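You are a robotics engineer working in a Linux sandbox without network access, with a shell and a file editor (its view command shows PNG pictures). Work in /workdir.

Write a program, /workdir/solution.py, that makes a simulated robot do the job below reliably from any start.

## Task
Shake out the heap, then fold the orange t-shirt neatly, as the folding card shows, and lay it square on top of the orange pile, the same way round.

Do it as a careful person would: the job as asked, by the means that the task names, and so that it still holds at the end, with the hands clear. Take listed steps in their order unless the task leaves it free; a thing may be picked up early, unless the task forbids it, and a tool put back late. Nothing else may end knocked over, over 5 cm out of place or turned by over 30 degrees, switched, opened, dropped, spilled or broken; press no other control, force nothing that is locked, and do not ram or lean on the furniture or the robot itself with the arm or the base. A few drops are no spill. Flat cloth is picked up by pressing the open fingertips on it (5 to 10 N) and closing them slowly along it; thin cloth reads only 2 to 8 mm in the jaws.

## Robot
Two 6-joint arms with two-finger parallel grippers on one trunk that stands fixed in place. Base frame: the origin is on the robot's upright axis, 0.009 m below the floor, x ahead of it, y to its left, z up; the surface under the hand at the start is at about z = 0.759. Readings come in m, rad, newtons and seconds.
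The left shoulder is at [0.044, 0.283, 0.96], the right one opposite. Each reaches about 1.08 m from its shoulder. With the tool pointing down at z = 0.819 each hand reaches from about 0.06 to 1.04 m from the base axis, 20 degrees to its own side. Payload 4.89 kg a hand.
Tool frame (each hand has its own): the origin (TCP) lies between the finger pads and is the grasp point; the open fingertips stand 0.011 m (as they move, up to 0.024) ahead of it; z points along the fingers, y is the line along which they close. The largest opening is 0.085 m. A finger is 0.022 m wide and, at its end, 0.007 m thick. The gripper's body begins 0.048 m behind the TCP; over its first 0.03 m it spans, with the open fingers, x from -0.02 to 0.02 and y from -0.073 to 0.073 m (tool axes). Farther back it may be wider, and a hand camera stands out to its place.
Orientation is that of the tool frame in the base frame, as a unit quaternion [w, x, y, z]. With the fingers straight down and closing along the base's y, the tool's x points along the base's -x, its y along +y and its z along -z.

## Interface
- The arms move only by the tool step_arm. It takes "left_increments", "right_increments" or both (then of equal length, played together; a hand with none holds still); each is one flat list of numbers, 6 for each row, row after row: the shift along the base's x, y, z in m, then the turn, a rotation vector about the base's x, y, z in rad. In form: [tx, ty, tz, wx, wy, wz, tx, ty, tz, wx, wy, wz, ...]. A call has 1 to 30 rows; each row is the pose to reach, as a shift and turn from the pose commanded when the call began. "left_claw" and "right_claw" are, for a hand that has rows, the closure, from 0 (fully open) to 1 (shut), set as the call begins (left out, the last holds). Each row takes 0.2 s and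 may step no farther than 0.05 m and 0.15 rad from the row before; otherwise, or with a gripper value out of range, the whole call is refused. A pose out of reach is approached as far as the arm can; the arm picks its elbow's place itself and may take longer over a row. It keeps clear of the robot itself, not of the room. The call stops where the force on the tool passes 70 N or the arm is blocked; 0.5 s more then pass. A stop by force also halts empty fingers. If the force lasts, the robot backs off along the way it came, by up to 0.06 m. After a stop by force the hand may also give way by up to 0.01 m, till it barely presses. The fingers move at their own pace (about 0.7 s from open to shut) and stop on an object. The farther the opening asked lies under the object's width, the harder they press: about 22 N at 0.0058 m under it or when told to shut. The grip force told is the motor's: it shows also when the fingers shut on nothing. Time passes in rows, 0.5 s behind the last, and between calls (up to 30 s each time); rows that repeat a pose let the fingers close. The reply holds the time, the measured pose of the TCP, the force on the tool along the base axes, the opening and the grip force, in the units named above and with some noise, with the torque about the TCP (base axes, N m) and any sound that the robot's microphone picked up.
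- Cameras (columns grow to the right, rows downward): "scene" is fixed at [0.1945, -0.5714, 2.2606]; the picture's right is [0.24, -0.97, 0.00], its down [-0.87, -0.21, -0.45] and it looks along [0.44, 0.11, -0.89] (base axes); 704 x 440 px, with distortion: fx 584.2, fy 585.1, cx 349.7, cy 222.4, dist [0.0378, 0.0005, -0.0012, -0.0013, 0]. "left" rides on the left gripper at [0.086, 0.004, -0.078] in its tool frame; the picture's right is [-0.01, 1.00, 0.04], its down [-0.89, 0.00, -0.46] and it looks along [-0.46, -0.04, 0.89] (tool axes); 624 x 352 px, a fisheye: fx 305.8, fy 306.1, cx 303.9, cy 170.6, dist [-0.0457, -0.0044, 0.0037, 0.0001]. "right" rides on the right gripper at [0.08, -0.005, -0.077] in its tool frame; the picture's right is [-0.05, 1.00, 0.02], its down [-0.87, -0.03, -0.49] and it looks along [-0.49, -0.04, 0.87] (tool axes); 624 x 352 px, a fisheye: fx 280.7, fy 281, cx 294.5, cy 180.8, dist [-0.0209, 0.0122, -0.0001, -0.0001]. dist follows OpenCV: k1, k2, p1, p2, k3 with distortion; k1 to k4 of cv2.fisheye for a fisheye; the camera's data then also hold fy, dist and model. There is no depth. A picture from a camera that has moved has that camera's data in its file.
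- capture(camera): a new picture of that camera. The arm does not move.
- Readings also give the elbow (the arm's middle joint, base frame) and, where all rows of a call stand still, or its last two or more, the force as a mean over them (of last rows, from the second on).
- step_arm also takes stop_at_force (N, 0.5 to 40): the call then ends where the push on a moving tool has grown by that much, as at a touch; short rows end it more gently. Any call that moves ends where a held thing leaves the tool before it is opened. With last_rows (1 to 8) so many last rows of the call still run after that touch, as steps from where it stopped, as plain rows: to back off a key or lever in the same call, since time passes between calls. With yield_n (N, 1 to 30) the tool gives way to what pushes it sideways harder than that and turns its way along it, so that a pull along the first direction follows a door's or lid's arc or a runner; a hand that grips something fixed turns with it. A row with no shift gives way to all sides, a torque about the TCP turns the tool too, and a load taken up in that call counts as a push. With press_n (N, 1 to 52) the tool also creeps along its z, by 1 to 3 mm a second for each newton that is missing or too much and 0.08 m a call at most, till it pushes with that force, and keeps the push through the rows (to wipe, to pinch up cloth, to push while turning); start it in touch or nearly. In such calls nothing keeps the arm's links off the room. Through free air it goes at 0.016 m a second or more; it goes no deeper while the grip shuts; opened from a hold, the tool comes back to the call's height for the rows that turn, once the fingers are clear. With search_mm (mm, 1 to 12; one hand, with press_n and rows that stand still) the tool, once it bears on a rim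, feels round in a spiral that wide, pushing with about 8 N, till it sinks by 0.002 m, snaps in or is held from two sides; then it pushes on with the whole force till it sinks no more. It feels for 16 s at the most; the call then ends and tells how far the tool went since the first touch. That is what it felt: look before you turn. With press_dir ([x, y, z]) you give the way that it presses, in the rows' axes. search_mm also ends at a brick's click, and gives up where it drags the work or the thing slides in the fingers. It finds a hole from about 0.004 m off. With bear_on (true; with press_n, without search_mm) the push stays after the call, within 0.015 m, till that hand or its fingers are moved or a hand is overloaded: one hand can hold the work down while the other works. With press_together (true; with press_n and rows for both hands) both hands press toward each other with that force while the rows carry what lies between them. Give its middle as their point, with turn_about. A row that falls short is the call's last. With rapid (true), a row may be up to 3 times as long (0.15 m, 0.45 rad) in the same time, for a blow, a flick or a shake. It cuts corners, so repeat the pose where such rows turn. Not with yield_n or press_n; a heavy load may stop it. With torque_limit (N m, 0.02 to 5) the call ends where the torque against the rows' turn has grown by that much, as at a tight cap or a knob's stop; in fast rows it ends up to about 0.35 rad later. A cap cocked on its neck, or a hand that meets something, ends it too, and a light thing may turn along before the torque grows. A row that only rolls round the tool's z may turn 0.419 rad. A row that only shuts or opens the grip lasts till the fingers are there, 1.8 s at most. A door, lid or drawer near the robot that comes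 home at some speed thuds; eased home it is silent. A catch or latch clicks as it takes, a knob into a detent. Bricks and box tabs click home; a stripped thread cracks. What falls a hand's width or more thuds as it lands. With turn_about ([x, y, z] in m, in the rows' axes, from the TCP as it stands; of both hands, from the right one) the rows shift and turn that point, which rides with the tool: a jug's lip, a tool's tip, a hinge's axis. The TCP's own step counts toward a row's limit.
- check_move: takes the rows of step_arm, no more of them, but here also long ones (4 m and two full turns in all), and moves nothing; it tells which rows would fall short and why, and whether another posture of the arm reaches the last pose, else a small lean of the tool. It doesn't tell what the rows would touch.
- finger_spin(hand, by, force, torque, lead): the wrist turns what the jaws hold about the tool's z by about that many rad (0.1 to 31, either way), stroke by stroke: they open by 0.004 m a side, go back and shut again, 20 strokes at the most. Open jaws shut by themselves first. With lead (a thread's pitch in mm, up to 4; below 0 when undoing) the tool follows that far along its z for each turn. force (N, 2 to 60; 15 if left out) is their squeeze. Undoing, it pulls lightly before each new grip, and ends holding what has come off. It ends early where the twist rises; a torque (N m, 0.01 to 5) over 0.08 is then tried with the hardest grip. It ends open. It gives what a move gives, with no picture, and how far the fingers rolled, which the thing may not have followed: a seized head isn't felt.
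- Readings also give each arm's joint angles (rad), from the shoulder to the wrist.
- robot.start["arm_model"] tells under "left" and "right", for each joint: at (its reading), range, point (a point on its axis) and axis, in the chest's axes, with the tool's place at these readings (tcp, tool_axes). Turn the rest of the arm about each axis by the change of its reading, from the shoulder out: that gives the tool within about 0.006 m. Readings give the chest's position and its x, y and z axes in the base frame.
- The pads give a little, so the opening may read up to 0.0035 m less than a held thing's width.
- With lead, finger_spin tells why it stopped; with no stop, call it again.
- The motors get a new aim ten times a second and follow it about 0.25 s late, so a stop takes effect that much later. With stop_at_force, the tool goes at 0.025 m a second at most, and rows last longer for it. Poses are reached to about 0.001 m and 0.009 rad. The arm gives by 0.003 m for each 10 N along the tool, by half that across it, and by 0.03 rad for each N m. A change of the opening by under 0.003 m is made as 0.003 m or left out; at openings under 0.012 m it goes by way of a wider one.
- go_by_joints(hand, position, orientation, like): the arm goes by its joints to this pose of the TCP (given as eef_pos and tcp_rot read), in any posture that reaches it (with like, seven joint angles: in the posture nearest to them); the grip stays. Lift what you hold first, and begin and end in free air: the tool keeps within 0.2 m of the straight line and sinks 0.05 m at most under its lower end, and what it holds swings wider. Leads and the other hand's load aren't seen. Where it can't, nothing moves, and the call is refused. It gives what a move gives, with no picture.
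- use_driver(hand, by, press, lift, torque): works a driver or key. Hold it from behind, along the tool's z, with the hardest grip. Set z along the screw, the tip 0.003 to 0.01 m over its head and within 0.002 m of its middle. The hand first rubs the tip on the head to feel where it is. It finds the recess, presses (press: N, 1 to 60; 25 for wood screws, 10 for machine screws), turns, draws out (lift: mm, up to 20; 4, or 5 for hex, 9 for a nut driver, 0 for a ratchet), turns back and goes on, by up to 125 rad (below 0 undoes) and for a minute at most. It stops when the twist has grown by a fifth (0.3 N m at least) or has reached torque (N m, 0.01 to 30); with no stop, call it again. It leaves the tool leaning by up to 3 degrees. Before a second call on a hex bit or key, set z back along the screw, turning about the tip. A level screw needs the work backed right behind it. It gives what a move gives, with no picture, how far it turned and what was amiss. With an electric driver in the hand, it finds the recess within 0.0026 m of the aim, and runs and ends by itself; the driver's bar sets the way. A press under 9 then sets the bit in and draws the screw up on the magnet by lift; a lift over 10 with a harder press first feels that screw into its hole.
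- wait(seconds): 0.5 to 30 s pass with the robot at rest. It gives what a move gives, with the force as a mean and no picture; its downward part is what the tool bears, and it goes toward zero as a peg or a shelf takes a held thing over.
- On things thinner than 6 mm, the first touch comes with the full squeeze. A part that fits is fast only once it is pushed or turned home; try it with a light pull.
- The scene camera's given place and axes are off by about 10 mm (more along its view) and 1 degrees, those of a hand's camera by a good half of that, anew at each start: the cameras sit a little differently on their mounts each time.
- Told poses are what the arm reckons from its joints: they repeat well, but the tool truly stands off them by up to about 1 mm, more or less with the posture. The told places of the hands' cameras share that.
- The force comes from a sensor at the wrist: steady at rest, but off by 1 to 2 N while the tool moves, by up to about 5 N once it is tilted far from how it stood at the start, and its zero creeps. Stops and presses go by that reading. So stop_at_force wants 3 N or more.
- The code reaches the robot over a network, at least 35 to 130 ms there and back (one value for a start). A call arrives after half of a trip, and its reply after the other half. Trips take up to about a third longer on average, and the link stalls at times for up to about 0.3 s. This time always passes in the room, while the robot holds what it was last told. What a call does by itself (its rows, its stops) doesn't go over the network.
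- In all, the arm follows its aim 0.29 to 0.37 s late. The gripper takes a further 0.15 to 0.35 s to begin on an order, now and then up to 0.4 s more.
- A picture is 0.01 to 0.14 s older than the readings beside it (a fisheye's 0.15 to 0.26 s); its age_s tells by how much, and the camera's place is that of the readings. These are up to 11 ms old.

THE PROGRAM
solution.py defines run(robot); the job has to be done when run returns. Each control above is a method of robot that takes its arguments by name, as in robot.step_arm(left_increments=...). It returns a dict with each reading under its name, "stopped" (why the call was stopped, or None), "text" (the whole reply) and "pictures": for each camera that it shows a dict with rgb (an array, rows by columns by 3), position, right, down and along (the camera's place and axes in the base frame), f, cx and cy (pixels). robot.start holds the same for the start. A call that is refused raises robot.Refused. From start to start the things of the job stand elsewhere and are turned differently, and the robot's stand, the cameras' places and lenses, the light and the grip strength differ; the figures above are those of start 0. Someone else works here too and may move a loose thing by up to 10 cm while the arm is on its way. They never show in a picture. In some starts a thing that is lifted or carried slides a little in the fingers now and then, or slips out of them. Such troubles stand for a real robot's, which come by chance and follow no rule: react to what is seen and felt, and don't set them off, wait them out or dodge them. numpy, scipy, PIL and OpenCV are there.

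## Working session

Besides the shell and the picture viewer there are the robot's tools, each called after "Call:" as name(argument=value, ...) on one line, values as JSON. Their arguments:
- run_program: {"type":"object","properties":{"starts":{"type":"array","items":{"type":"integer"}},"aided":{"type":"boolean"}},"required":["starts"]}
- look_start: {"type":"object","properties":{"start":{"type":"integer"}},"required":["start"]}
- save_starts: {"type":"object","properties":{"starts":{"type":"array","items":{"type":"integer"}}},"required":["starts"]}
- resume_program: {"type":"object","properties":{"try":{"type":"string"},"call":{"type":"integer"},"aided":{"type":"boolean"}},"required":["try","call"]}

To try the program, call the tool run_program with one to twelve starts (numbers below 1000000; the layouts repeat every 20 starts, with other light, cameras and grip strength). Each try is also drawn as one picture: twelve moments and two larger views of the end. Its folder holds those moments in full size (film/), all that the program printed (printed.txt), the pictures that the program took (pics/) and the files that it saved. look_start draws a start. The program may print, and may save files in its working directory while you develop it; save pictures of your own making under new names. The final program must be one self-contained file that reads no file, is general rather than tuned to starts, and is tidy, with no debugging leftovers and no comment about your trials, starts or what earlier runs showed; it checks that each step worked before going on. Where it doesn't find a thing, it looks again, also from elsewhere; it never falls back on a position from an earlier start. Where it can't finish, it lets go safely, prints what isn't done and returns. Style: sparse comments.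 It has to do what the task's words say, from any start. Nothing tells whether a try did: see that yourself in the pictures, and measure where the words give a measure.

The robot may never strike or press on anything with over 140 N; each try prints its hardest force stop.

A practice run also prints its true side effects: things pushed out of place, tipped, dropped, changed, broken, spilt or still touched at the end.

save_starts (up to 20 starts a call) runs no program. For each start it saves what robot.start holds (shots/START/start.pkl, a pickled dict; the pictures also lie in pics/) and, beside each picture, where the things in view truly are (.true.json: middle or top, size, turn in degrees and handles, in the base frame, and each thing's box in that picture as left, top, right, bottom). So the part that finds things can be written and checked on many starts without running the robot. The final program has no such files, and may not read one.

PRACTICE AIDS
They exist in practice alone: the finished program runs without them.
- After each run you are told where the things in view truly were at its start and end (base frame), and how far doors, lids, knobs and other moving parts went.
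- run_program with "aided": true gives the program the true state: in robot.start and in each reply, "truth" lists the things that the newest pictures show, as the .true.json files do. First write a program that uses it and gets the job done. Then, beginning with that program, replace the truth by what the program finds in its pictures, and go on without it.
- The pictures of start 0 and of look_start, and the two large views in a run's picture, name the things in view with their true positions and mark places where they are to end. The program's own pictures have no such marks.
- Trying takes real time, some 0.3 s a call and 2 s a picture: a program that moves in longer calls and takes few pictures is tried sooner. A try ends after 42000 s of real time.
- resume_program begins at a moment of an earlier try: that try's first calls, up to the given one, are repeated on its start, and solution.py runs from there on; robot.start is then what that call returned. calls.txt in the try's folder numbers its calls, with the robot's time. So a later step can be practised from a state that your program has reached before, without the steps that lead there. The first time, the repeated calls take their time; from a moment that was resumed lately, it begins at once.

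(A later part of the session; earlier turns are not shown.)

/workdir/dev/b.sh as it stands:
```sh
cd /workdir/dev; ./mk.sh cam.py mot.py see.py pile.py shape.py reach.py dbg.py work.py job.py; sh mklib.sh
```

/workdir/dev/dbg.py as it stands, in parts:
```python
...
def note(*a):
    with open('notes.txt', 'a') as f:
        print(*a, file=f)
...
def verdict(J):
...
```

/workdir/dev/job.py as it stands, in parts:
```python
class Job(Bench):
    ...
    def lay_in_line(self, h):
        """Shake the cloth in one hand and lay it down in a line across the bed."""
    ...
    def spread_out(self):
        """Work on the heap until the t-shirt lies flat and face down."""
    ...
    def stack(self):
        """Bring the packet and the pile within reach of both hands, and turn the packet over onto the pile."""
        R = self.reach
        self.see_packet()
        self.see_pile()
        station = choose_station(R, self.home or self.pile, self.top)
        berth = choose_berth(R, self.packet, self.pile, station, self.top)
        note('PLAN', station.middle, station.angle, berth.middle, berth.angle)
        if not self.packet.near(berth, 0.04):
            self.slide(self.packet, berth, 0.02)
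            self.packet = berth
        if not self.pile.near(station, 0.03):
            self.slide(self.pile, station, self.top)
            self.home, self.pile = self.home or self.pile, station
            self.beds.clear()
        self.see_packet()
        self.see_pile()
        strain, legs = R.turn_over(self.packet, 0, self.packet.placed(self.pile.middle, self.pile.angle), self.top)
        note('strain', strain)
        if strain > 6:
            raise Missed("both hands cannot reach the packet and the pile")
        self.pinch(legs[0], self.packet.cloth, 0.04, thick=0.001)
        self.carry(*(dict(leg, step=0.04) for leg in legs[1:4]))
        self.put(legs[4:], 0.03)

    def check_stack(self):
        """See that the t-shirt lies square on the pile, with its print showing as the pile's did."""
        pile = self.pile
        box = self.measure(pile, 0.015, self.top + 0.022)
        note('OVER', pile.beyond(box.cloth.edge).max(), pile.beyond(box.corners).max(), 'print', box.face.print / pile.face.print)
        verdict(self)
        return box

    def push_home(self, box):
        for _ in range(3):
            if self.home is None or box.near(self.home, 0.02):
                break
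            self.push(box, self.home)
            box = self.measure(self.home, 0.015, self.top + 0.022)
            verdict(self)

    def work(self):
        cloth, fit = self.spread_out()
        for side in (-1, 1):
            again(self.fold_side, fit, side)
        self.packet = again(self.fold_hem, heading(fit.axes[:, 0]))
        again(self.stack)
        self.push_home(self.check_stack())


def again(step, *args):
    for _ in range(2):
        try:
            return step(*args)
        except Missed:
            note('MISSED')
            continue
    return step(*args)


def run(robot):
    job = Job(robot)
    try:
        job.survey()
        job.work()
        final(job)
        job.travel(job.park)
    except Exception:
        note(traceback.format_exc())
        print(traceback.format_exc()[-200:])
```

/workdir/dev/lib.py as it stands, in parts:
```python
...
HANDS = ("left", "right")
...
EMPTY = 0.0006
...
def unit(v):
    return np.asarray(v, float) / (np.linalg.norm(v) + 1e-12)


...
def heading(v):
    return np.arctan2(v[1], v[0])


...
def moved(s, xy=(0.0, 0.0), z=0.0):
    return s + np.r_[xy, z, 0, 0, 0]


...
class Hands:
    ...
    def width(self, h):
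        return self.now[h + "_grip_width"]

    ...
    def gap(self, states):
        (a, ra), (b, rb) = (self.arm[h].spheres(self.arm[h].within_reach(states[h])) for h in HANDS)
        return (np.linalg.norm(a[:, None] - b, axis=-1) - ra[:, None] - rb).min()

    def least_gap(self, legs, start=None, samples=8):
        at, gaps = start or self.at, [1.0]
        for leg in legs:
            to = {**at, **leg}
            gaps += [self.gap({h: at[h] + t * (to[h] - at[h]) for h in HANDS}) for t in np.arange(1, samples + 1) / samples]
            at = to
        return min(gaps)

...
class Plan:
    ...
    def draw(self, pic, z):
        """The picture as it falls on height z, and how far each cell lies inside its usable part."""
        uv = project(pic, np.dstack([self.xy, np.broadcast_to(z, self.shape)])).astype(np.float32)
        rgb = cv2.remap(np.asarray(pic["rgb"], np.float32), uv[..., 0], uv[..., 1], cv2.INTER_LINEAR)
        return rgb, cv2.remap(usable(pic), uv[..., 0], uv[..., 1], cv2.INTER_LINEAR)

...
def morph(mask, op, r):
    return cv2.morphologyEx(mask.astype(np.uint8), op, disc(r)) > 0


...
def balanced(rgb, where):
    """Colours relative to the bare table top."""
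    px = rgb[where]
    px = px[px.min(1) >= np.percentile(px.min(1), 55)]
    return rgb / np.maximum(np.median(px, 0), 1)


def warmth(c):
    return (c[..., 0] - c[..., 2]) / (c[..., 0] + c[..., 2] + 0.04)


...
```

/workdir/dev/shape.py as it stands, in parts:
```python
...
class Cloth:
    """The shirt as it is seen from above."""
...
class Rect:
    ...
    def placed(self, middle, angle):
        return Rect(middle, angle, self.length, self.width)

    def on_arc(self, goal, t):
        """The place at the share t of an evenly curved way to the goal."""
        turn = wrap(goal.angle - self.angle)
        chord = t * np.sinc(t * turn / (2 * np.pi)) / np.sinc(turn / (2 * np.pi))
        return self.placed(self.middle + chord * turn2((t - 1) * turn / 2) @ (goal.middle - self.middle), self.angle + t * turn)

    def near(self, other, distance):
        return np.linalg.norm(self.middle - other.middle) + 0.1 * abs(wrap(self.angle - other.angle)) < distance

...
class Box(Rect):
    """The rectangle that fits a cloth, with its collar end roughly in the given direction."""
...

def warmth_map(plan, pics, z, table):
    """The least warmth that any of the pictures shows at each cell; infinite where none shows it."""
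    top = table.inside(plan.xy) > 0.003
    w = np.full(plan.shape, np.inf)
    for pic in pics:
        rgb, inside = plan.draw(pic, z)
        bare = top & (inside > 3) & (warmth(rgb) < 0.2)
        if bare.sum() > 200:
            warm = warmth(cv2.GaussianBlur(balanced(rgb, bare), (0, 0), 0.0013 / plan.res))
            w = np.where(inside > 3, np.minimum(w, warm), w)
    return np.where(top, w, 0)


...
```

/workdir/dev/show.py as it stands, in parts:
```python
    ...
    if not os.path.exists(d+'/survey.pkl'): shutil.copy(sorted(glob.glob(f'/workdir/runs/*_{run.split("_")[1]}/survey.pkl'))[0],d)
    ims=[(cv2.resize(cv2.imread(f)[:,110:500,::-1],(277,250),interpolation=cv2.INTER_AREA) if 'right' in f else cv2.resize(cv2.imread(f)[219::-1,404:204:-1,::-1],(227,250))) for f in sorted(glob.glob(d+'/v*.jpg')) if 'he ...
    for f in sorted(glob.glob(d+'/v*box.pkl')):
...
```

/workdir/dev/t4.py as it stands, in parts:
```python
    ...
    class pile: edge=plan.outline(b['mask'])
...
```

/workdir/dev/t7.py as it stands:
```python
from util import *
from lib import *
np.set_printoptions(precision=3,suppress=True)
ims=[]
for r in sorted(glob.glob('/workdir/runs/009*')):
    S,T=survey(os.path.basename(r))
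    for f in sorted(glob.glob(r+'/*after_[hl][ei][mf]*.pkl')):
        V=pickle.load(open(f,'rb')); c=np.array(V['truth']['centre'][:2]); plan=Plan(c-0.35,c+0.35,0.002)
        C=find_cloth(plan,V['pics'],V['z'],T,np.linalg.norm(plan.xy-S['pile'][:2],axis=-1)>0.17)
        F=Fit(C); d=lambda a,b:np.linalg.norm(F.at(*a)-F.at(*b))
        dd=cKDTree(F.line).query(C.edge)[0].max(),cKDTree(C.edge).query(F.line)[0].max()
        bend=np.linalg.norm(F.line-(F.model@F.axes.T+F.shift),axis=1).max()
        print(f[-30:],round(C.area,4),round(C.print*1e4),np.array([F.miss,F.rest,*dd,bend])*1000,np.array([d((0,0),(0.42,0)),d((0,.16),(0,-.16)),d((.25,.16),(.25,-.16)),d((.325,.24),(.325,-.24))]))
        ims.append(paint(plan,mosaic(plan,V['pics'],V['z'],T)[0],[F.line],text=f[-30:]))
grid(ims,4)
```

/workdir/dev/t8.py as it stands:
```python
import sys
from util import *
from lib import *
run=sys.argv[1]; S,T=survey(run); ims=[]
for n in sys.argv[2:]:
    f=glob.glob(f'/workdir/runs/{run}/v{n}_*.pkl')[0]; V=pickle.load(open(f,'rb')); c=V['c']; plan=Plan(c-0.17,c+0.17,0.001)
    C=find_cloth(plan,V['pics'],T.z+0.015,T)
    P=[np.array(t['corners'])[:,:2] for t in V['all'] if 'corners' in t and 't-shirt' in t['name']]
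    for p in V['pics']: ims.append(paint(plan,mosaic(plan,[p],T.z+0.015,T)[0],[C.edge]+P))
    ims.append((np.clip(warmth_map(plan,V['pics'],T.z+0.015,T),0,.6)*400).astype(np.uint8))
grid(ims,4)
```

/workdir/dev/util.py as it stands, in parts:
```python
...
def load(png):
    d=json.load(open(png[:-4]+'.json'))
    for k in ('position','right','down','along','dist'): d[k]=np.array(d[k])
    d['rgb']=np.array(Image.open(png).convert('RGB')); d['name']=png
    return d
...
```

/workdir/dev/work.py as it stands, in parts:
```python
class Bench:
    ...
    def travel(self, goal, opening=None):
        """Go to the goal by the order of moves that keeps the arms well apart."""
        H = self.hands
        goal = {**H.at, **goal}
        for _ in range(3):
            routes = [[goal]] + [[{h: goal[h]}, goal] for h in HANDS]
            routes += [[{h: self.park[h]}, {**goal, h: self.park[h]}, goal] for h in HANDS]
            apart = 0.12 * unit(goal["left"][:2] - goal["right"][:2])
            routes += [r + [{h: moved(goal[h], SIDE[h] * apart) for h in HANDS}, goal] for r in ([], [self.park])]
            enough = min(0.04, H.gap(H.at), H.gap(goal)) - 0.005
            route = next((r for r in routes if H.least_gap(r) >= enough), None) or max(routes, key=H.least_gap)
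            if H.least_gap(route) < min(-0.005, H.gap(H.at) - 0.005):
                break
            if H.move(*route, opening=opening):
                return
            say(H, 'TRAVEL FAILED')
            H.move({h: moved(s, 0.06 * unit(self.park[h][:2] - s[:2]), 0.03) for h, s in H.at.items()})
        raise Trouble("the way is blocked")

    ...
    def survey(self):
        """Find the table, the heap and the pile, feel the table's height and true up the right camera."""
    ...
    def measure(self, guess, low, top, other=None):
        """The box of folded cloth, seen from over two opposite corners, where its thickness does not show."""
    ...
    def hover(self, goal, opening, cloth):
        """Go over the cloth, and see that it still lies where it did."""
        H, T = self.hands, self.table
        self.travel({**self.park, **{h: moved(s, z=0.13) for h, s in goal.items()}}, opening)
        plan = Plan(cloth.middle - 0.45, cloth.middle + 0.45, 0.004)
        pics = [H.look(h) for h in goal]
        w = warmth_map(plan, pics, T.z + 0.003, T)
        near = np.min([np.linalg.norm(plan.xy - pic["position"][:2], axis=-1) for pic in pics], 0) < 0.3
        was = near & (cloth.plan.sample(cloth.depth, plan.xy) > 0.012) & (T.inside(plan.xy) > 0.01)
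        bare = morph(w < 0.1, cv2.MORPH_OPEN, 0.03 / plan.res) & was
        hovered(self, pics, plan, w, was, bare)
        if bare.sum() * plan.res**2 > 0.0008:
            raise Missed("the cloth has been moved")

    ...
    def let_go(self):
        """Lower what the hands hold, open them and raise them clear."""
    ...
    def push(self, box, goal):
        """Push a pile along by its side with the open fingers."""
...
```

View /workdir/pics/a.png

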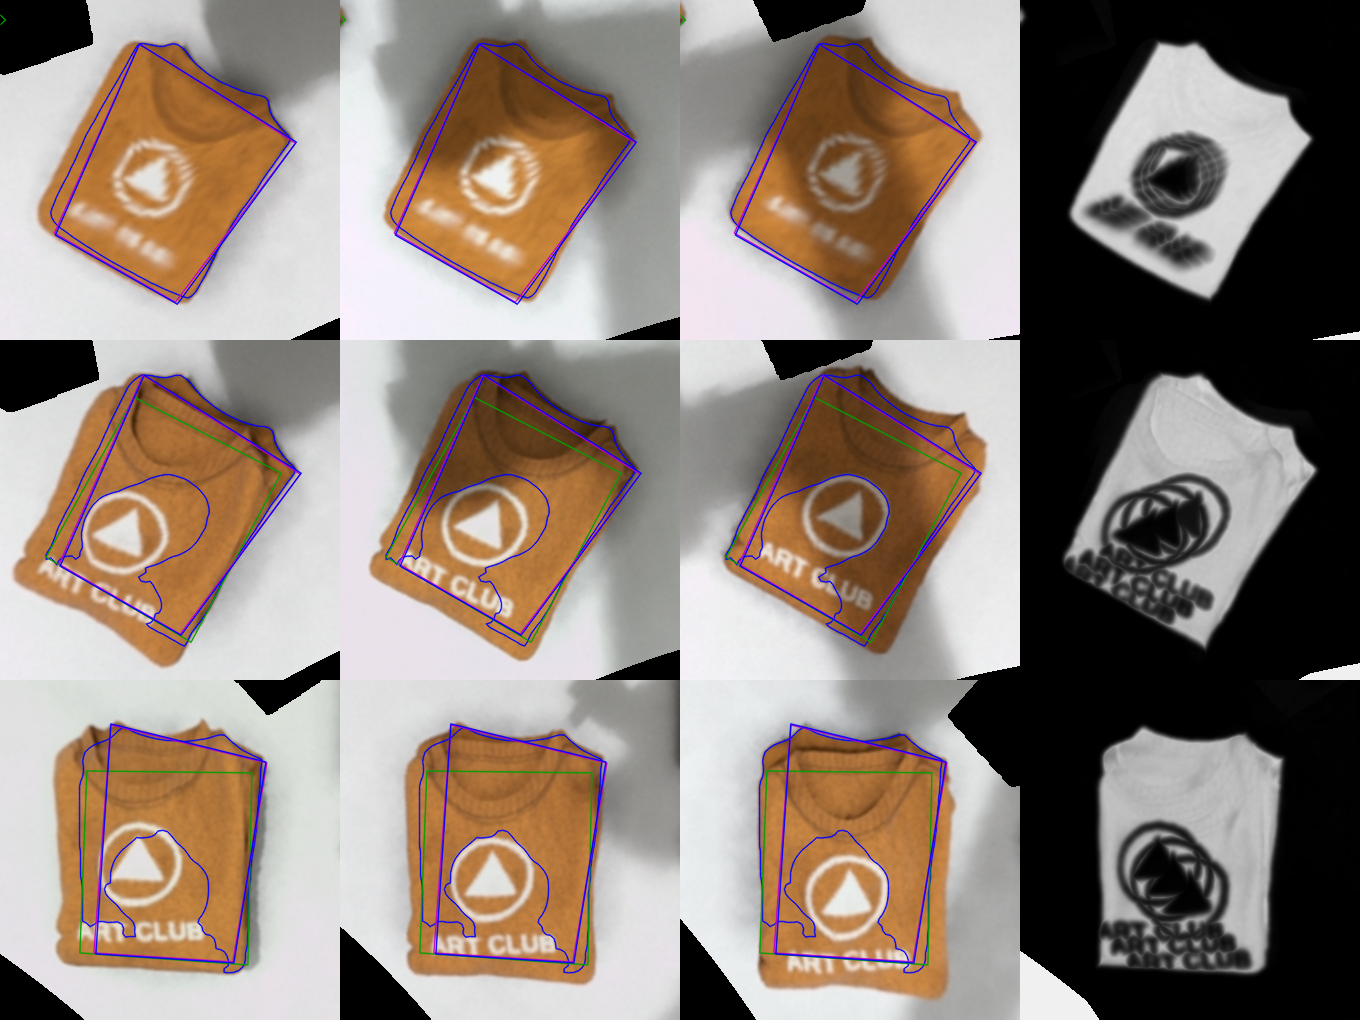

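View /workdir/runs/017_start21/film.png

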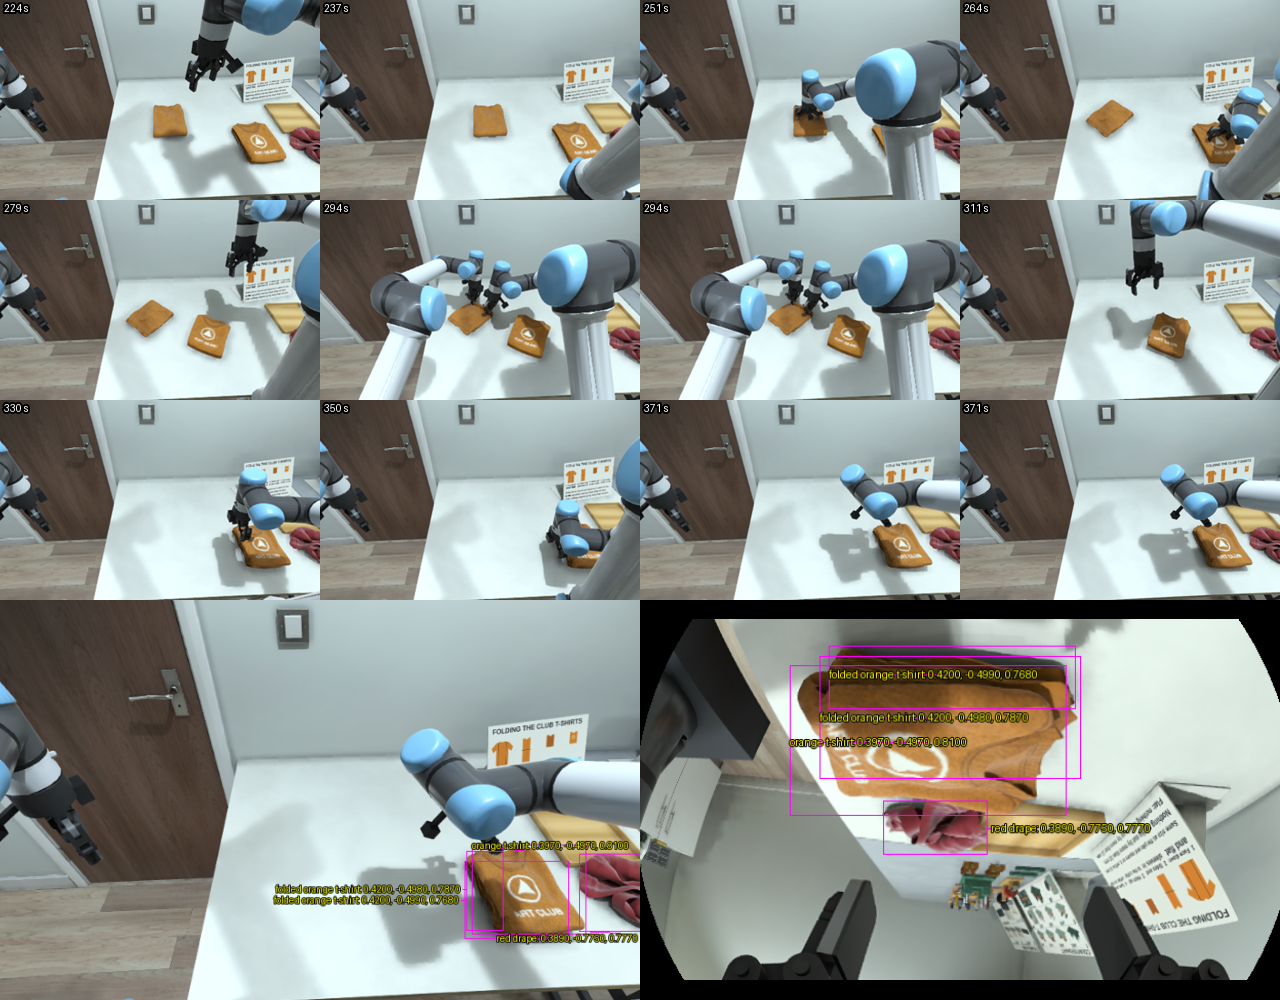

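```bash
cd /workdir/dev && python3 - <<'E'
s=open('shape.py').read()
i=s.index('def warmth_map')
s=s[:i]+'''def warmth_maps(plan, pics, z, table):
    """The warmth that each picture shows on the table's top; infinite where it shows nothing."""
    top = table.inside(plan.xy) > 0.003
    maps = np.full((len(pics), *plan.shape), np.inf)
    for w, pic in zip(maps, pics):
        rgb, inside = plan.draw(pic, z)
        bare = top & (inside > 3) & (warmth(rgb) < 0.2)
        if bare.sum() > 200:
            w[inside > 3] = warmth(cv2.GaussianBlur(balanced(rgb, bare), (0, 0), 0.0013 / plan.res))[inside > 3]
    return np.where(top, maps, 0)


def find_cloth(plan, pics, z, table, where=True):
    """The largest patch that is orange cloth in every picture that shows it."""
    maps = np.where(where, warmth_maps(plan, pics, z, table), 0)
    w = np.min([np.maximum(m, 0.3 * ndimage.binary_fill_holes(np.isfinite(m) & (m > 0.3))) for m in maps], 0)
    seen = np.isfinite(w)
    w[~seen] = 0
    strong = morph(w > max(0.27, 0.7 * np.percentile(w, 99)), cv2.MORPH_OPEN, 0.004 / plan.res)
    if strong.sum() * plan.res**2 < 0.006:
        return None
    labels = ndimage.label(morph(w > 0.15, cv2.MORPH_OPEN, 0.004 / plan.res) & morph(strong, cv2.MORPH_DILATE, 0.03 / plan.res))[0]
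    rough = labels == np.argmax(np.bincount(labels[strong]))
    tone = np.median(w[rough])
    orange = morph(rough, cv2.MORPH_DILATE, 0.004 / plan.res) & (w > 0.42 * tone)
    closed = ndimage.binary_fill_holes(morph(orange, cv2.MORPH_CLOSE, 0.012 / plan.res))
    mask = ndimage.binary_fill_holes(orange | morph(closed, cv2.MORPH_ERODE, 0.004 / plan.res))
    if mask.sum() * plan.res**2 < 0.008:
        return None
    pale = morph(mask, cv2.MORPH_ERODE, 0.012 / plan.res) & (maps.min(0) < 0.55 * tone)
    return Cloth(plan, mask, pale, mask & morph(~seen, cv2.MORPH_DILATE, 2))
'''
open('shape.py','w').write(s)
s=open('work.py').read()
s=s.replace("w = warmth_map(plan, pics, T.z + 0.003, T)","w = warmth_maps(plan, pics, T.z + 0.003, T).min(0)")
open('work.py','w').write(s)
s=open('t8.py').read()
s=s.replace("warmth_map(plan,V['pics'],T.z+0.015,T)","warmth_maps(plan,V['pics'],T.z+0.015,T).min(0)").replace("    P=[","    B=Box(C,0); print(B.middle,B.angle,B.size,B.excess,B.fill)\n    P=[")
open('t8.py','w').write(s)
E
sh b.sh; python3 t8.py 017_start21 06 08 10 14; grep -n "press3\|laid\|released\|shut" -A1 ../runs/017_start21/notes.txt | cut -c1-250; sed -n 1,200p ../runs/017_start21/calls.txt | tail -95 | cut -c1-60 | awk 'NR%3==0'
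```

```text
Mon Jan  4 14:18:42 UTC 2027
[ 0.49565292 -0.2811507 ] -0.5287247070872614 [0.21219239 0.17376111] 0.007462592336961907 0.9886960446722786
[ 0.48980555 -0.27626781] -0.5182589520044858 [0.2262712 0.1748864] 0.007757734332174249 0.9757464168451363
[ 0.41190312 -0.49216468] -0.0692809852856847 [0.23117344 0.17221004] 0.006161416431723896 0.9625125851666108
[ 0.41083433 -0.49688722] -0.03954487206394804 [0.23014879 0.16878729] 0.006368839016987218 0.9642901679924908
28:== shut real 441 sim 294.0 L [ 0.742 -0.009  0.765] 0.0059 [-0.9  0.2  7.6] R [ 0.657 -0.09   0.767] 0.0062 [0.  2.5 8.7] 
29-     own [[0.583, 0.092, 0.76], [0.563, 0.068, 0.761], [0.618, -0.015, 0.769], [0.671, 0.036, 0.77]] neck [0.585, 0.069, 0.76] open 0.23 top 0.796
30:== laid real 714 sim 302.1 L [ 0.449 -0.185  0.817] 0.0059 [ 0.5 -1.6  0.1] R [ 0.389 -0.289  0.815] 0.0062 [0.4 0.3 0.1] 
31-     own [[0.573, -0.308, 0.801], [0.547, -0.355, 0.807], [0.475, -0.318, 0.809], [0.515, -0.243, 0.812]] neck [0.575, -0.317, 0.813] open 0.23 top 0.842
32:== released real 782 sim 304.8 L [ 0.41  -0.163  0.948] 0.0218 [-0.6 -0.6 -0.5] R [ 0.35  -0.266  0.946] 0.0222 [-0.8 -0.1  0.5] 
33-     own [[0.575, -0.311, 0.8], [0.551, -0.357, 0.805], [0.479, -0.319, 0.809], [0.519, -0.246, 0.811]] neck [0.579, -0.32, 0.807] open 0.25 top 0.832
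--
40:== press3 real 878 sim 317.0 L [0.42  0.397 0.998] 0.085 [ 0.6 -0.7 -1.2] R [ 0.422 -0.395  0.748] 0.085 [-1.1 -0.2  0.7] 
41-     own [[0.504, -0.482, 0.801], [0.502, -0.534, 0.806], [0.422, -0.533, 0.809], [0.423, -0.449, 0.811]] neck [0.511, -0.488, 0.806] open 0.24 top 0.832
--
47:== press3 real 960 sim 333.2 L [0.42  0.397 0.998] 0.085 [ 0.4 -1.  -1.2] R [ 0.413 -0.397  0.748] 0.085 [-0.2 -0.6 -0.3] 
48-     own [[0.503, -0.484, 0.801], [0.502, -0.535, 0.806], [0.422, -0.536, 0.809], [0.422, -0.453, 0.811]] neck [0.51, -0.49, 0.806] open 0.24 top 0.832
--
54:== press3 real 1031 sim 349.7 L [0.42  0.397 0.998] 0.085 [ 0.1 -0.9 -1.1] R [ 0.413 -0.397  0.749] 0.085 [-0.3  0.6  0. ] 
55-     own [[0.503, -0.484, 0.801], [0.502, -0.536, 0.806], [0.422, -0.537, 0.809], [0.422, -0.454, 0.811]] neck [0.51, -0.491, 0.806] open 0.24 top 0.832
108 189.3 s capture
111 196.9 s capture
114 202.0 s step_arm
117 207.5 s step_arm
120 213.9 s capture
123 224.5 s capture
126 229.7 s capture
129 233.3 s step_arm
132 237.3 s capture
135 240.3 s step_arm
138 248.9 s capture
141 256.7 s step_arm
144 262.4 s capture
147 267.9 s step_arm
150 272.2 s capture
153 276.7 s step_arm
156 279.2 s capture
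159 283.7 s step_arm
162 288.1 s capture
165 292.3 s step_arm
168 302.1 s step_arm
171 308.0 s capture
174 310.7 s step_arm
177 312.7 s capture
180 322.9 s step_arm
183 324.3 s capture
186 330.0 s step_arm
189 334.7 s step_arm
192 340.4 s step_arm
195 342.0 s capture
198 349.7 s step_arm
```

View /workdir/pics/a.png

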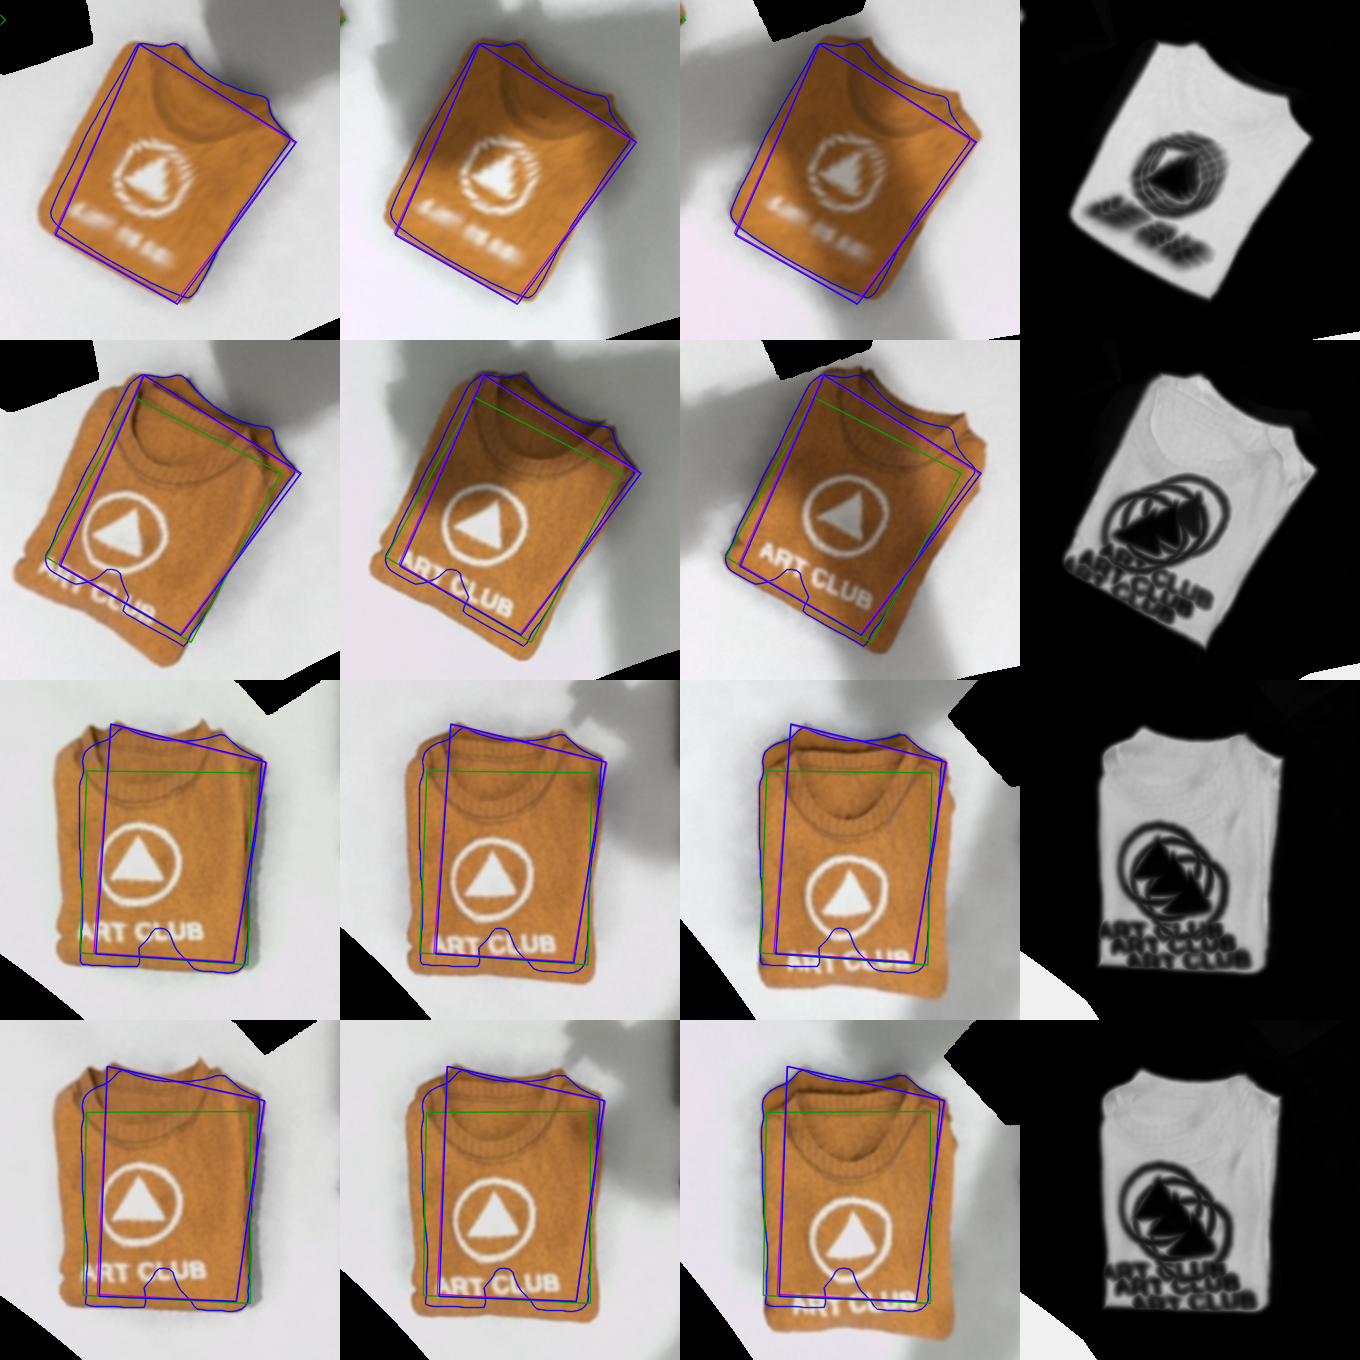

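```bash
cd /workdir/dev && python3 - <<'E'
import json,glob,numpy as np
np.set_printoptions(precision=3,suppress=True,linewidth=200)
for k in sorted(int(p.split('/')[-1]) for p in glob.glob('/workdir/shots/*')):
    for f in glob.glob(f'/workdir/shots/{k}/pics/*.true.json'):
        d=json.load(open(f)); d=d if isinstance(d,list) else d.get('things',d)
        t=[t for t in d if t['name']=='orange t-shirt']
        if t:
            o=np.array(t[0]['own_corners'])[:,:2]; v=o[2]-o[3]; a=np.arctan2(v[1],v[0]); R=np.array([[np.cos(a),-np.sin(a)],[np.sin(a),np.cos(a)]])
            print(k,t[0]['centre'],round(np.degrees(a)),((np.vstack([o,t[0]['neck'][:2]])-t[0]['centre'][:2])@R).ravel()); break
E
cat t6.py
```

```text
0 [0.8, -0.05, 0.791] 142 [-0.036 -0.07  -0.006 -0.004  0.11  -0.008 -0.094 -0.008  0.063  0.061]
1 [0.742, 0.011, 0.79] 108 [-0.036 -0.07  -0.007 -0.004  0.11  -0.008 -0.094 -0.008  0.062  0.06 ]
2 [0.776, -0.144, 0.781] 113 [-0.036 -0.07  -0.006 -0.004  0.111 -0.008 -0.094 -0.008  0.063  0.06 ]
3 [0.722, 0.014, 0.785] 110 [-0.036 -0.071 -0.007 -0.004  0.11  -0.008 -0.094 -0.008  0.061  0.061]
4 [0.737, 0.188, 0.773] 111 [-0.037 -0.071 -0.007 -0.004  0.11  -0.008 -0.094 -0.008  0.063  0.061]
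5 [0.744, -0.053, 0.784] 105 [-0.037 -0.071 -0.006 -0.004  0.11  -0.008 -0.094 -0.008  0.063  0.06 ]
6 [0.809, -0.059, 0.774] 125 [-0.036 -0.07  -0.006 -0.004  0.11  -0.008 -0.094 -0.008  0.062  0.06 ]
7 [0.864, -0.165, 0.772] 99 [-0.036 -0.07  -0.007 -0.004  0.11  -0.008 -0.093 -0.008  0.063  0.061]
8 [0.706, 0.231, 0.79] 112 [-0.037 -0.07  -0.007 -0.004  0.11  -0.008 -0.094 -0.008  0.063  0.06 ]
9 [0.713, 0.055, 0.789] 101 [-0.036 -0.07  -0.007 -0.004  0.11  -0.008 -0.094 -0.008  0.062  0.06 ]
10 [0.773, -0.133, 0.787] 98 [-0.036 -0.071 -0.007 -0.004  0.11  -0.008 -0.094 -0.008  0.062  0.061]
11 [0.749, -0.07, 0.781] 137 [-0.037 -0.07  -0.007 -0.004  0.109 -0.008 -0.094 -0.008  0.061  0.061]
12 [0.706, 0.205, 0.784] 103 [-0.036 -0.071 -0.006 -0.005  0.11  -0.008 -0.093 -0.008  0.062  0.06 ]
13 [0.783, 0.036, 0.782] 115 [-0.037 -0.07  -0.006 -0.004  0.11  -0.008 -0.094 -0.008  0.062  0.061]
14 [0.783, -0.22, 0.779] 111 [-0.037 -0.069 -0.007 -0.004  0.11  -0.007 -0.095 -0.007  0.062  0.061]
15 [0.811, 0.252, 0.783] 151 [-0.037 -0.07  -0.007 -0.005  0.11  -0.008 -0.094 -0.008  0.062  0.06 ]
16 [0.807, 0.24, 0.788] 144 [-0.036 -0.071 -0.006 -0.005  0.11  -0.008 -0.094 -0.008  0.062  0.061]
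17 [0.859, -0.137, 0.785] 116 [-0.037 -0.07  -0.006 -0.004  0.11  -0.007 -0.094 -0.007  0.062  0.061]
18 [0.864, -0.203, 0.786] 146 [-0.037 -0.071 -0.007 -0.004  0.11  -0.008 -0.094 -0.008  0.062  0.061]
19 [0.73, 0.12, 0.788] 115 [-0.036 -0.071 -0.007 -0.005  0.11  -0.008 -0.094 -0.008  0.062  0.06 ]
from util import *; from lib import *
import time
np.set_printoptions(precision=2,suppress=True,linewidth=200)
class Rb: start=pickle.load(open('/workdir/shots/1/start.pkl','rb'))
H=Hands(Rb); L=pickle.load(open('layouts.pkl','rb')); PP=pickle.load(open('piles.pkl','rb'))
for k,(m,u) in PP.items():
    tab=L[k]['tab'] or (np.array([0.23,m[1]+0.75]),0)
    T=Table.__new__(Table); T.angle=np.radians(tab[1]); T.axes=turn2(T.angle); T.corner=tab[0]; T.z=0.755; T.depth=0.8
    R=Reach(H,T); pile=Rect(m,heading(u),0.208,0.176); t0=time.time()
    c,bed=choose_bed(R,1,pile); t1=time.time()
    packet=Rect(bed.at(0.33,0),heading(bed.axes[:,0]),0.213,0.172)
    st=choose_station(R,pile,0.038); t2=time.time(); be=choose_berth(R,packet,pile,st,0.038); t3=time.time()
    strain,legs=R.turn_over(be,0,packet.placed(st.middle,st.angle),0.038); H.at=legs[0]
    print(k,'bed %.1f'%c,packet.middle,'%.0f'%np.degrees(packet.angle),'pile',m,'%.0f'%np.degrees(pile.angle),'move',st.middle-m,'%.1f'%(st.angle-pile.angle),'berth',be.middle,'%.0f'%np.degrees(be.angle),'strain %.2f forced %.2f gap %.3f'%(strain,R.wrench(legs),H.least_gap(legs)),'t %.1f %.1f %.1f'%(t1-t0,t2-t1,t3-t2))
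```

```bash
cd /workdir/dev && python3 - <<'E'
s=open('shape.py').read()
a=s.index("    w = np.min([np.maximum(m, 0.3 *"); b=s.index("    if strong.sum()")
s=s[:a]+'''    seen = np.isfinite(maps.min(0))
    level = max(0.27, 0.7 * np.percentile(np.where(seen, maps.min(0), 0), 99))
    w = np.min([np.maximum(m, level * ndimage.binary_fill_holes(np.isfinite(m) & (m >= level))) for m in maps], 0)
    w[~seen] = 0
    strong = morph(w >= level, cv2.MORPH_OPEN, 0.004 / plan.res)
'''+s[b:]
open('shape.py','w').write(s)
s=open('job.py').read()
s=s.replace("self.packet.placed(self.pile.middle, self.pile.angle), self.top)\n        note","self.packet.placed(self.pile.middle + 0.011 * self.pile.axes[:, 0], self.pile.angle), self.top)\n        note")
a=s.index("    def push_home"); b=s.index("def again")
s=s[:a]+'''    def push_home(self, box):
        """Push the pile back to its place in stages, never from the side of its neighbours."""
        for _ in range(5):
            if self.home is None or box.near(self.home, 0.025):
                break
            way = self.home.middle - box.middle
            if unit(way) @ self.table.axes[:, 1] > 0.5:
                break
            goal = box.on_arc(self.home, 1 if np.linalg.norm(way) < 0.27 else 0.55)
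            try:
                self.push(box, goal)
            except Missed:
                goal = box
            box = self.measure(goal, 0.015, self.top + 0.022)
            verdict(self)

    def fold_up(self):
        cloth, fit = self.spread_out()
        for side in (-1, 1):
            again(self.fold_side, fit, side)
        self.packet = again(self.fold_hem, heading(fit.axes[:, 0]))

    def recover(self):
        """Lay down what is left in one hand after a slip; else let go."""
        H = self.hands
        holding = [h for h in HANDS if EMPTY < H.width(h) < 0.016]
        if len(holding) == 1:
            try:
                return self.lay_in_line(holding[0])
            except Trouble:
                pass
        self.let_go()

    def work(self):
        for _ in range(4):
            try:
                self.fold_up()
                again(self.stack)
                break
            except Trouble:
                note('TROUBLE', traceback.format_exc()[-300:].replace('\\n', ' '))
                self.recover()
        self.push_home(self.check_stack())


'''+s[b:]
open('job.py','w').write(s)
s=open('show.py').read()
s=s.replace("if 'held_left' not in f]","if 'hover' not in f]")
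open('show.py','w').write(s)
E
sh b.sh; python3 t8.py 017_start21 06 08 10 14;  python3 t7.py | cut -c1-80; for k in 2 7 14 18; do python3 fake.py $k | tail -3; grep -c . /tmp/fake/notes.txt; grep "BED\|strain\|PLAN\|TROUB\|FAIL" /tmp/fake/notes.txt | head -12| cut -c1-100 | tr '\n' ';'; done
```

```text
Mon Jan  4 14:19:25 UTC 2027
[ 0.49565292 -0.2811507 ] -0.5287247070872614 [0.21219239 0.17376111] 0.007462592336961907 0.9886960446722786
[ 0.49019307 -0.27610376] -0.5069118961855701 [0.22559646 0.17447075] 0.00904159002250654 0.9947412724706183
[ 0.41228147 -0.49149492] -0.046612738555337145 [0.23126854 0.17112885] 0.00680792348412293 0.9905571066218966
[ 0.41075734 -0.49678919] -0.0297116588003306 [0.23030104 0.16874281] 0.007118956684901048 0.9995716599188188
009_start20/v03_after_lift.pkl 0.0954 13 [26.158  5.173 23.378 29.154 86.394] [0
/009_start20/v10_after_hem.pkl 0.1452 0 [ 6.874  3.498  7.053 11.144 20.951] [0.
009_start21/v03_after_lift.pkl 0.0976 13 [25.635  4.483 17.291 22.33  81.554] [0
/009_start21/v10_after_hem.pkl 0.1429 0 [ 9.739  3.88  15.125 17.254 34.95 ] [0.
009_start23/v03_after_lift.pkl 0.1064 21 [23.765  5.025 26.657 32.544 88.293] [0
/009_start23/v10_after_hem.pkl 0.1397 0 [11.01   3.698 10.91  13.148 36.616] [0.
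009_start32/v03_after_lift.pkl 0.0985 14 [25.673  5.183 27.896 20.918 74.42 ] [0
/009_start32/v10_after_hem.pkl 0.1439 0 [ 7.65   4.187 11.009 14.414 22.95 ] [0.
009_start34/v03_after_lift.pkl 0.0988 13 [25.767  4.573 20.341 19.524 84.917] [0
/009_start34/v10_after_hem.pkl 0.1397 0 [ 7.308  4.171 15.297 12.466 25.939] [0.
Trouble: the folded cloth is not where it was

sim 1442.6000000000008
446
BED 1 0.6231377608983828 [ 0.382 -0.188] 0.0;strain 0.04108708576401146;hem strain 1.0262105804947908e-05;strain 0.19820080166450618;strain 0.01062491200529381;strain 0.19666549702116334;PLAN [ 0.427 -0.39 ] -1.2635587132613977 [ 0.562 -0.128] 1.7453292519943295;TROUBLE tion.py", line 1477, in again     return step(*args)   File "/workdir/solution.py", line 141;BED 1 4.751657787558104 [ 0.49  -0.043] -0.5235987755982988;strain 0.045422347900466654;strain 9.703184284466362;strain 12.594194928056444;Trouble: the folded cloth is not where it was

sim 758.9999999999998
304
BED 1 0.7205655702393355 [ 0.352 -0.291] 0.15707963267948966;strain 0.4165781183431177;hem strain 0.01978847733968179;strain 0.19815059980314403;strain 0.06559499475500383;strain 0.3343800221738157;PLAN [ 0.567 -0.294] -0.0707521135711211 [ 0.792 -0.102] 3.839724354387525;TROUBLE tion.py", line 1477, in again     return step(*args)   File "/workdir/solution.py", line 141;BED 1 2.1933263676208057 [ 0.349 -0.294] -0.017453292519943295;strain 0.09764525488354425;strain 7.558497382056476;strain 7.0842976565955205;sim 144.59999999999997
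56
BED 1 1.4545524198203126 [ 0.347 -0.305] -0.06981317007977317;strain 0.0406513638515369;hem strain 0.018572983742491746;strain 2.1872260374740278;TROUBLE     self.travel({**self.park, **{h: moved(s, z=0.13) for h, s in goal.items()}}, opening)   ;strain 2.174542420771884;TROUBLE     self.travel({**self.park, **{h: moved(s, z=0.13) for h, s in goal.items()}}, opening)   ;strain 2.194002875600525;TROUBLE     self.travel({**self.park, **{h: moved(s, z=0.13) for h, s in goal.items()}}, opening)   ;strain 2.194022813166925;TROUBLE     self.travel({**self.park, **{h: moved(s, z=0.13) for h, s in goal.items()}}, opening)   ;Trouble: the folded cloth is not where it was

sim 765.1999999999998
305
BED 1 1.0070849547001153 [ 0.342 -0.304] 0.0;strain 0.17893059695481586;hem strain 0.0020546044317176996;strain 0.603948974907961;strain 0.2004315648005081;strain 0.3745767699766418;PLAN [ 0.496 -0.372] -0.8786261569417637 [ 0.702 -0.184] 3.839724354387525;TROUBLE le     self.pile = self.measure(self.pile, 0.015, self.top, self.packet)                 ~~~;BED 1 9.263220425634179 [ 0.345 -0.348] -0.17453292519943295;strain 0.11800292151783454;strain 10.5892872603553;strain 10.534596086226216;
```

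```bash
cd /workdir/dev && python3 - <<'E'
s=open('work.py').read()
s=s.replace("""H.gap(H.at) - 0.005):
                break
""","""H.gap(H.at) - 0.005):
                note('NO ROUTE', H.at, goal, H.gap(goal), [round(H.least_gap(r), 3) for r in routes])
                break
""")
open('work.py','w').write(s)
E
sh b.sh; python3 fake.py 14 >/dev/null; grep "NO ROUTE" /tmp/fake/notes.txt | head -1; python3 -c "
import pickle;print(pickle.load(open('/tmp/fake/survey.pkl','rb'))['table'])"; grep -i "strain\|BED" ../runs/009_start34/notes.txt
```

```text
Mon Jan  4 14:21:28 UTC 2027
NO ROUTE {'left': array([ 0.42,  0.25,  1.  , -0.8 ,  0.  ,  0.  ]), 'right': array([ 0.573, -0.317,  1.133,  0.142,  0.   ,  0.   ])} {'left': array([ 0.349, -0.523,  0.911,  0.074,  0.   ,  0.   ]), 'right': array([ 0.663, -0.565,  0.905, -0.426,  0.   ,  0.   ])} -0.015257170786877827 [np.float64(-0.015), np.float64(-0.015), np.float64(-0.015), np.float64(-0.015), np.float64(-0.015), np.float64(-0.1), np.float64(-0.102)]
{'contrast': np.float64(0.2892293945765909), 'angle': np.float64(0.10471975511965978), 'axes': array([[ 0.9945219 , -0.10452846],
       [ 0.10452846,  0.9945219 ]]), 'z': np.float64(0.755140524096682), 'corner': array([ 0.19322981, -0.11643985]), 'depth': np.float64(0.7960000000000002)}
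pile [ 0.423 -0.888] 0.6461173175636533 0.2090188279074367 0.1773475723181136 0.03521118210552843 0.0006759900733435667 beds [(np.float64(1.3597225183585158), array([ 0.354, -0.296]), np.float64(-0.06981317007977317)), (np.float64(7.25026773583085), array([ 0.694, -0.334]), np.float64(3.07177948351002))]
strain 0.04308802243749029
hem strain 0.00807903837960784
```

```bash
cd /workdir/dev && python3 - <<'E'
s=open('work.py').read()
s=s.replace("""        self.travel({**self.park, **{h: moved(s, z=0.13) for h, s in goal.items()}}, opening)
""","""        aside = {h: unit(self.park[h][:2] - s[:2]) for h, s in goal.items()}
        places = [{**self.park, **{h: moved(s, d * aside[h], z) for h, s in goal.items()}} for z, d in product((0.13, 0.08), (0, 0.03, 0.06))]
        self.travel(max(places, key=lambda p: min(0.02, H.gap(p))), opening)
""")
open('work.py','w').write(s)
s=open('job.py').read()
s=s.replace('''        H = self.hands
        holding = [h for h in HANDS if EMPTY < H.width(h) < 0.016]
        if len(holding) == 1:''','''        H, self.shaken = self.hands, False
        holding = [h for h in HANDS if EMPTY < H.width(h) < 0.016]
        if len(holding) == 1:''')
open('job.py','w').write(s)
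E
sh b.sh; python3 fake.py 14 >/dev/null; grep "BED\|strain\|PLAN\|TROUB\|FAIL" /tmp/fake/notes.txt | head -9| cut -c1-100 | tr '\n' ';'
```

```text
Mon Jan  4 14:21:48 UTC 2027
BED 1 1.4545524198203126 [ 0.347 -0.305] -0.06981317007977317;strain 0.0406513638515369;hem strain 0.018572983742491746;strain 2.1872260374740278;strain 0.3425975286031628;strain 0.807415565010647;PLAN [ 0.506 -0.368] -0.259564341364515 [ 0.737 -0.22 ] 4.1887902047863905;TROUBLE tion.py", line 1480, in again     return step(*args)   File "/workdir/solution.py", line 141;BED 1 4.851708986877723 [ 0.357 -0.309] -0.24434609527920612;
```

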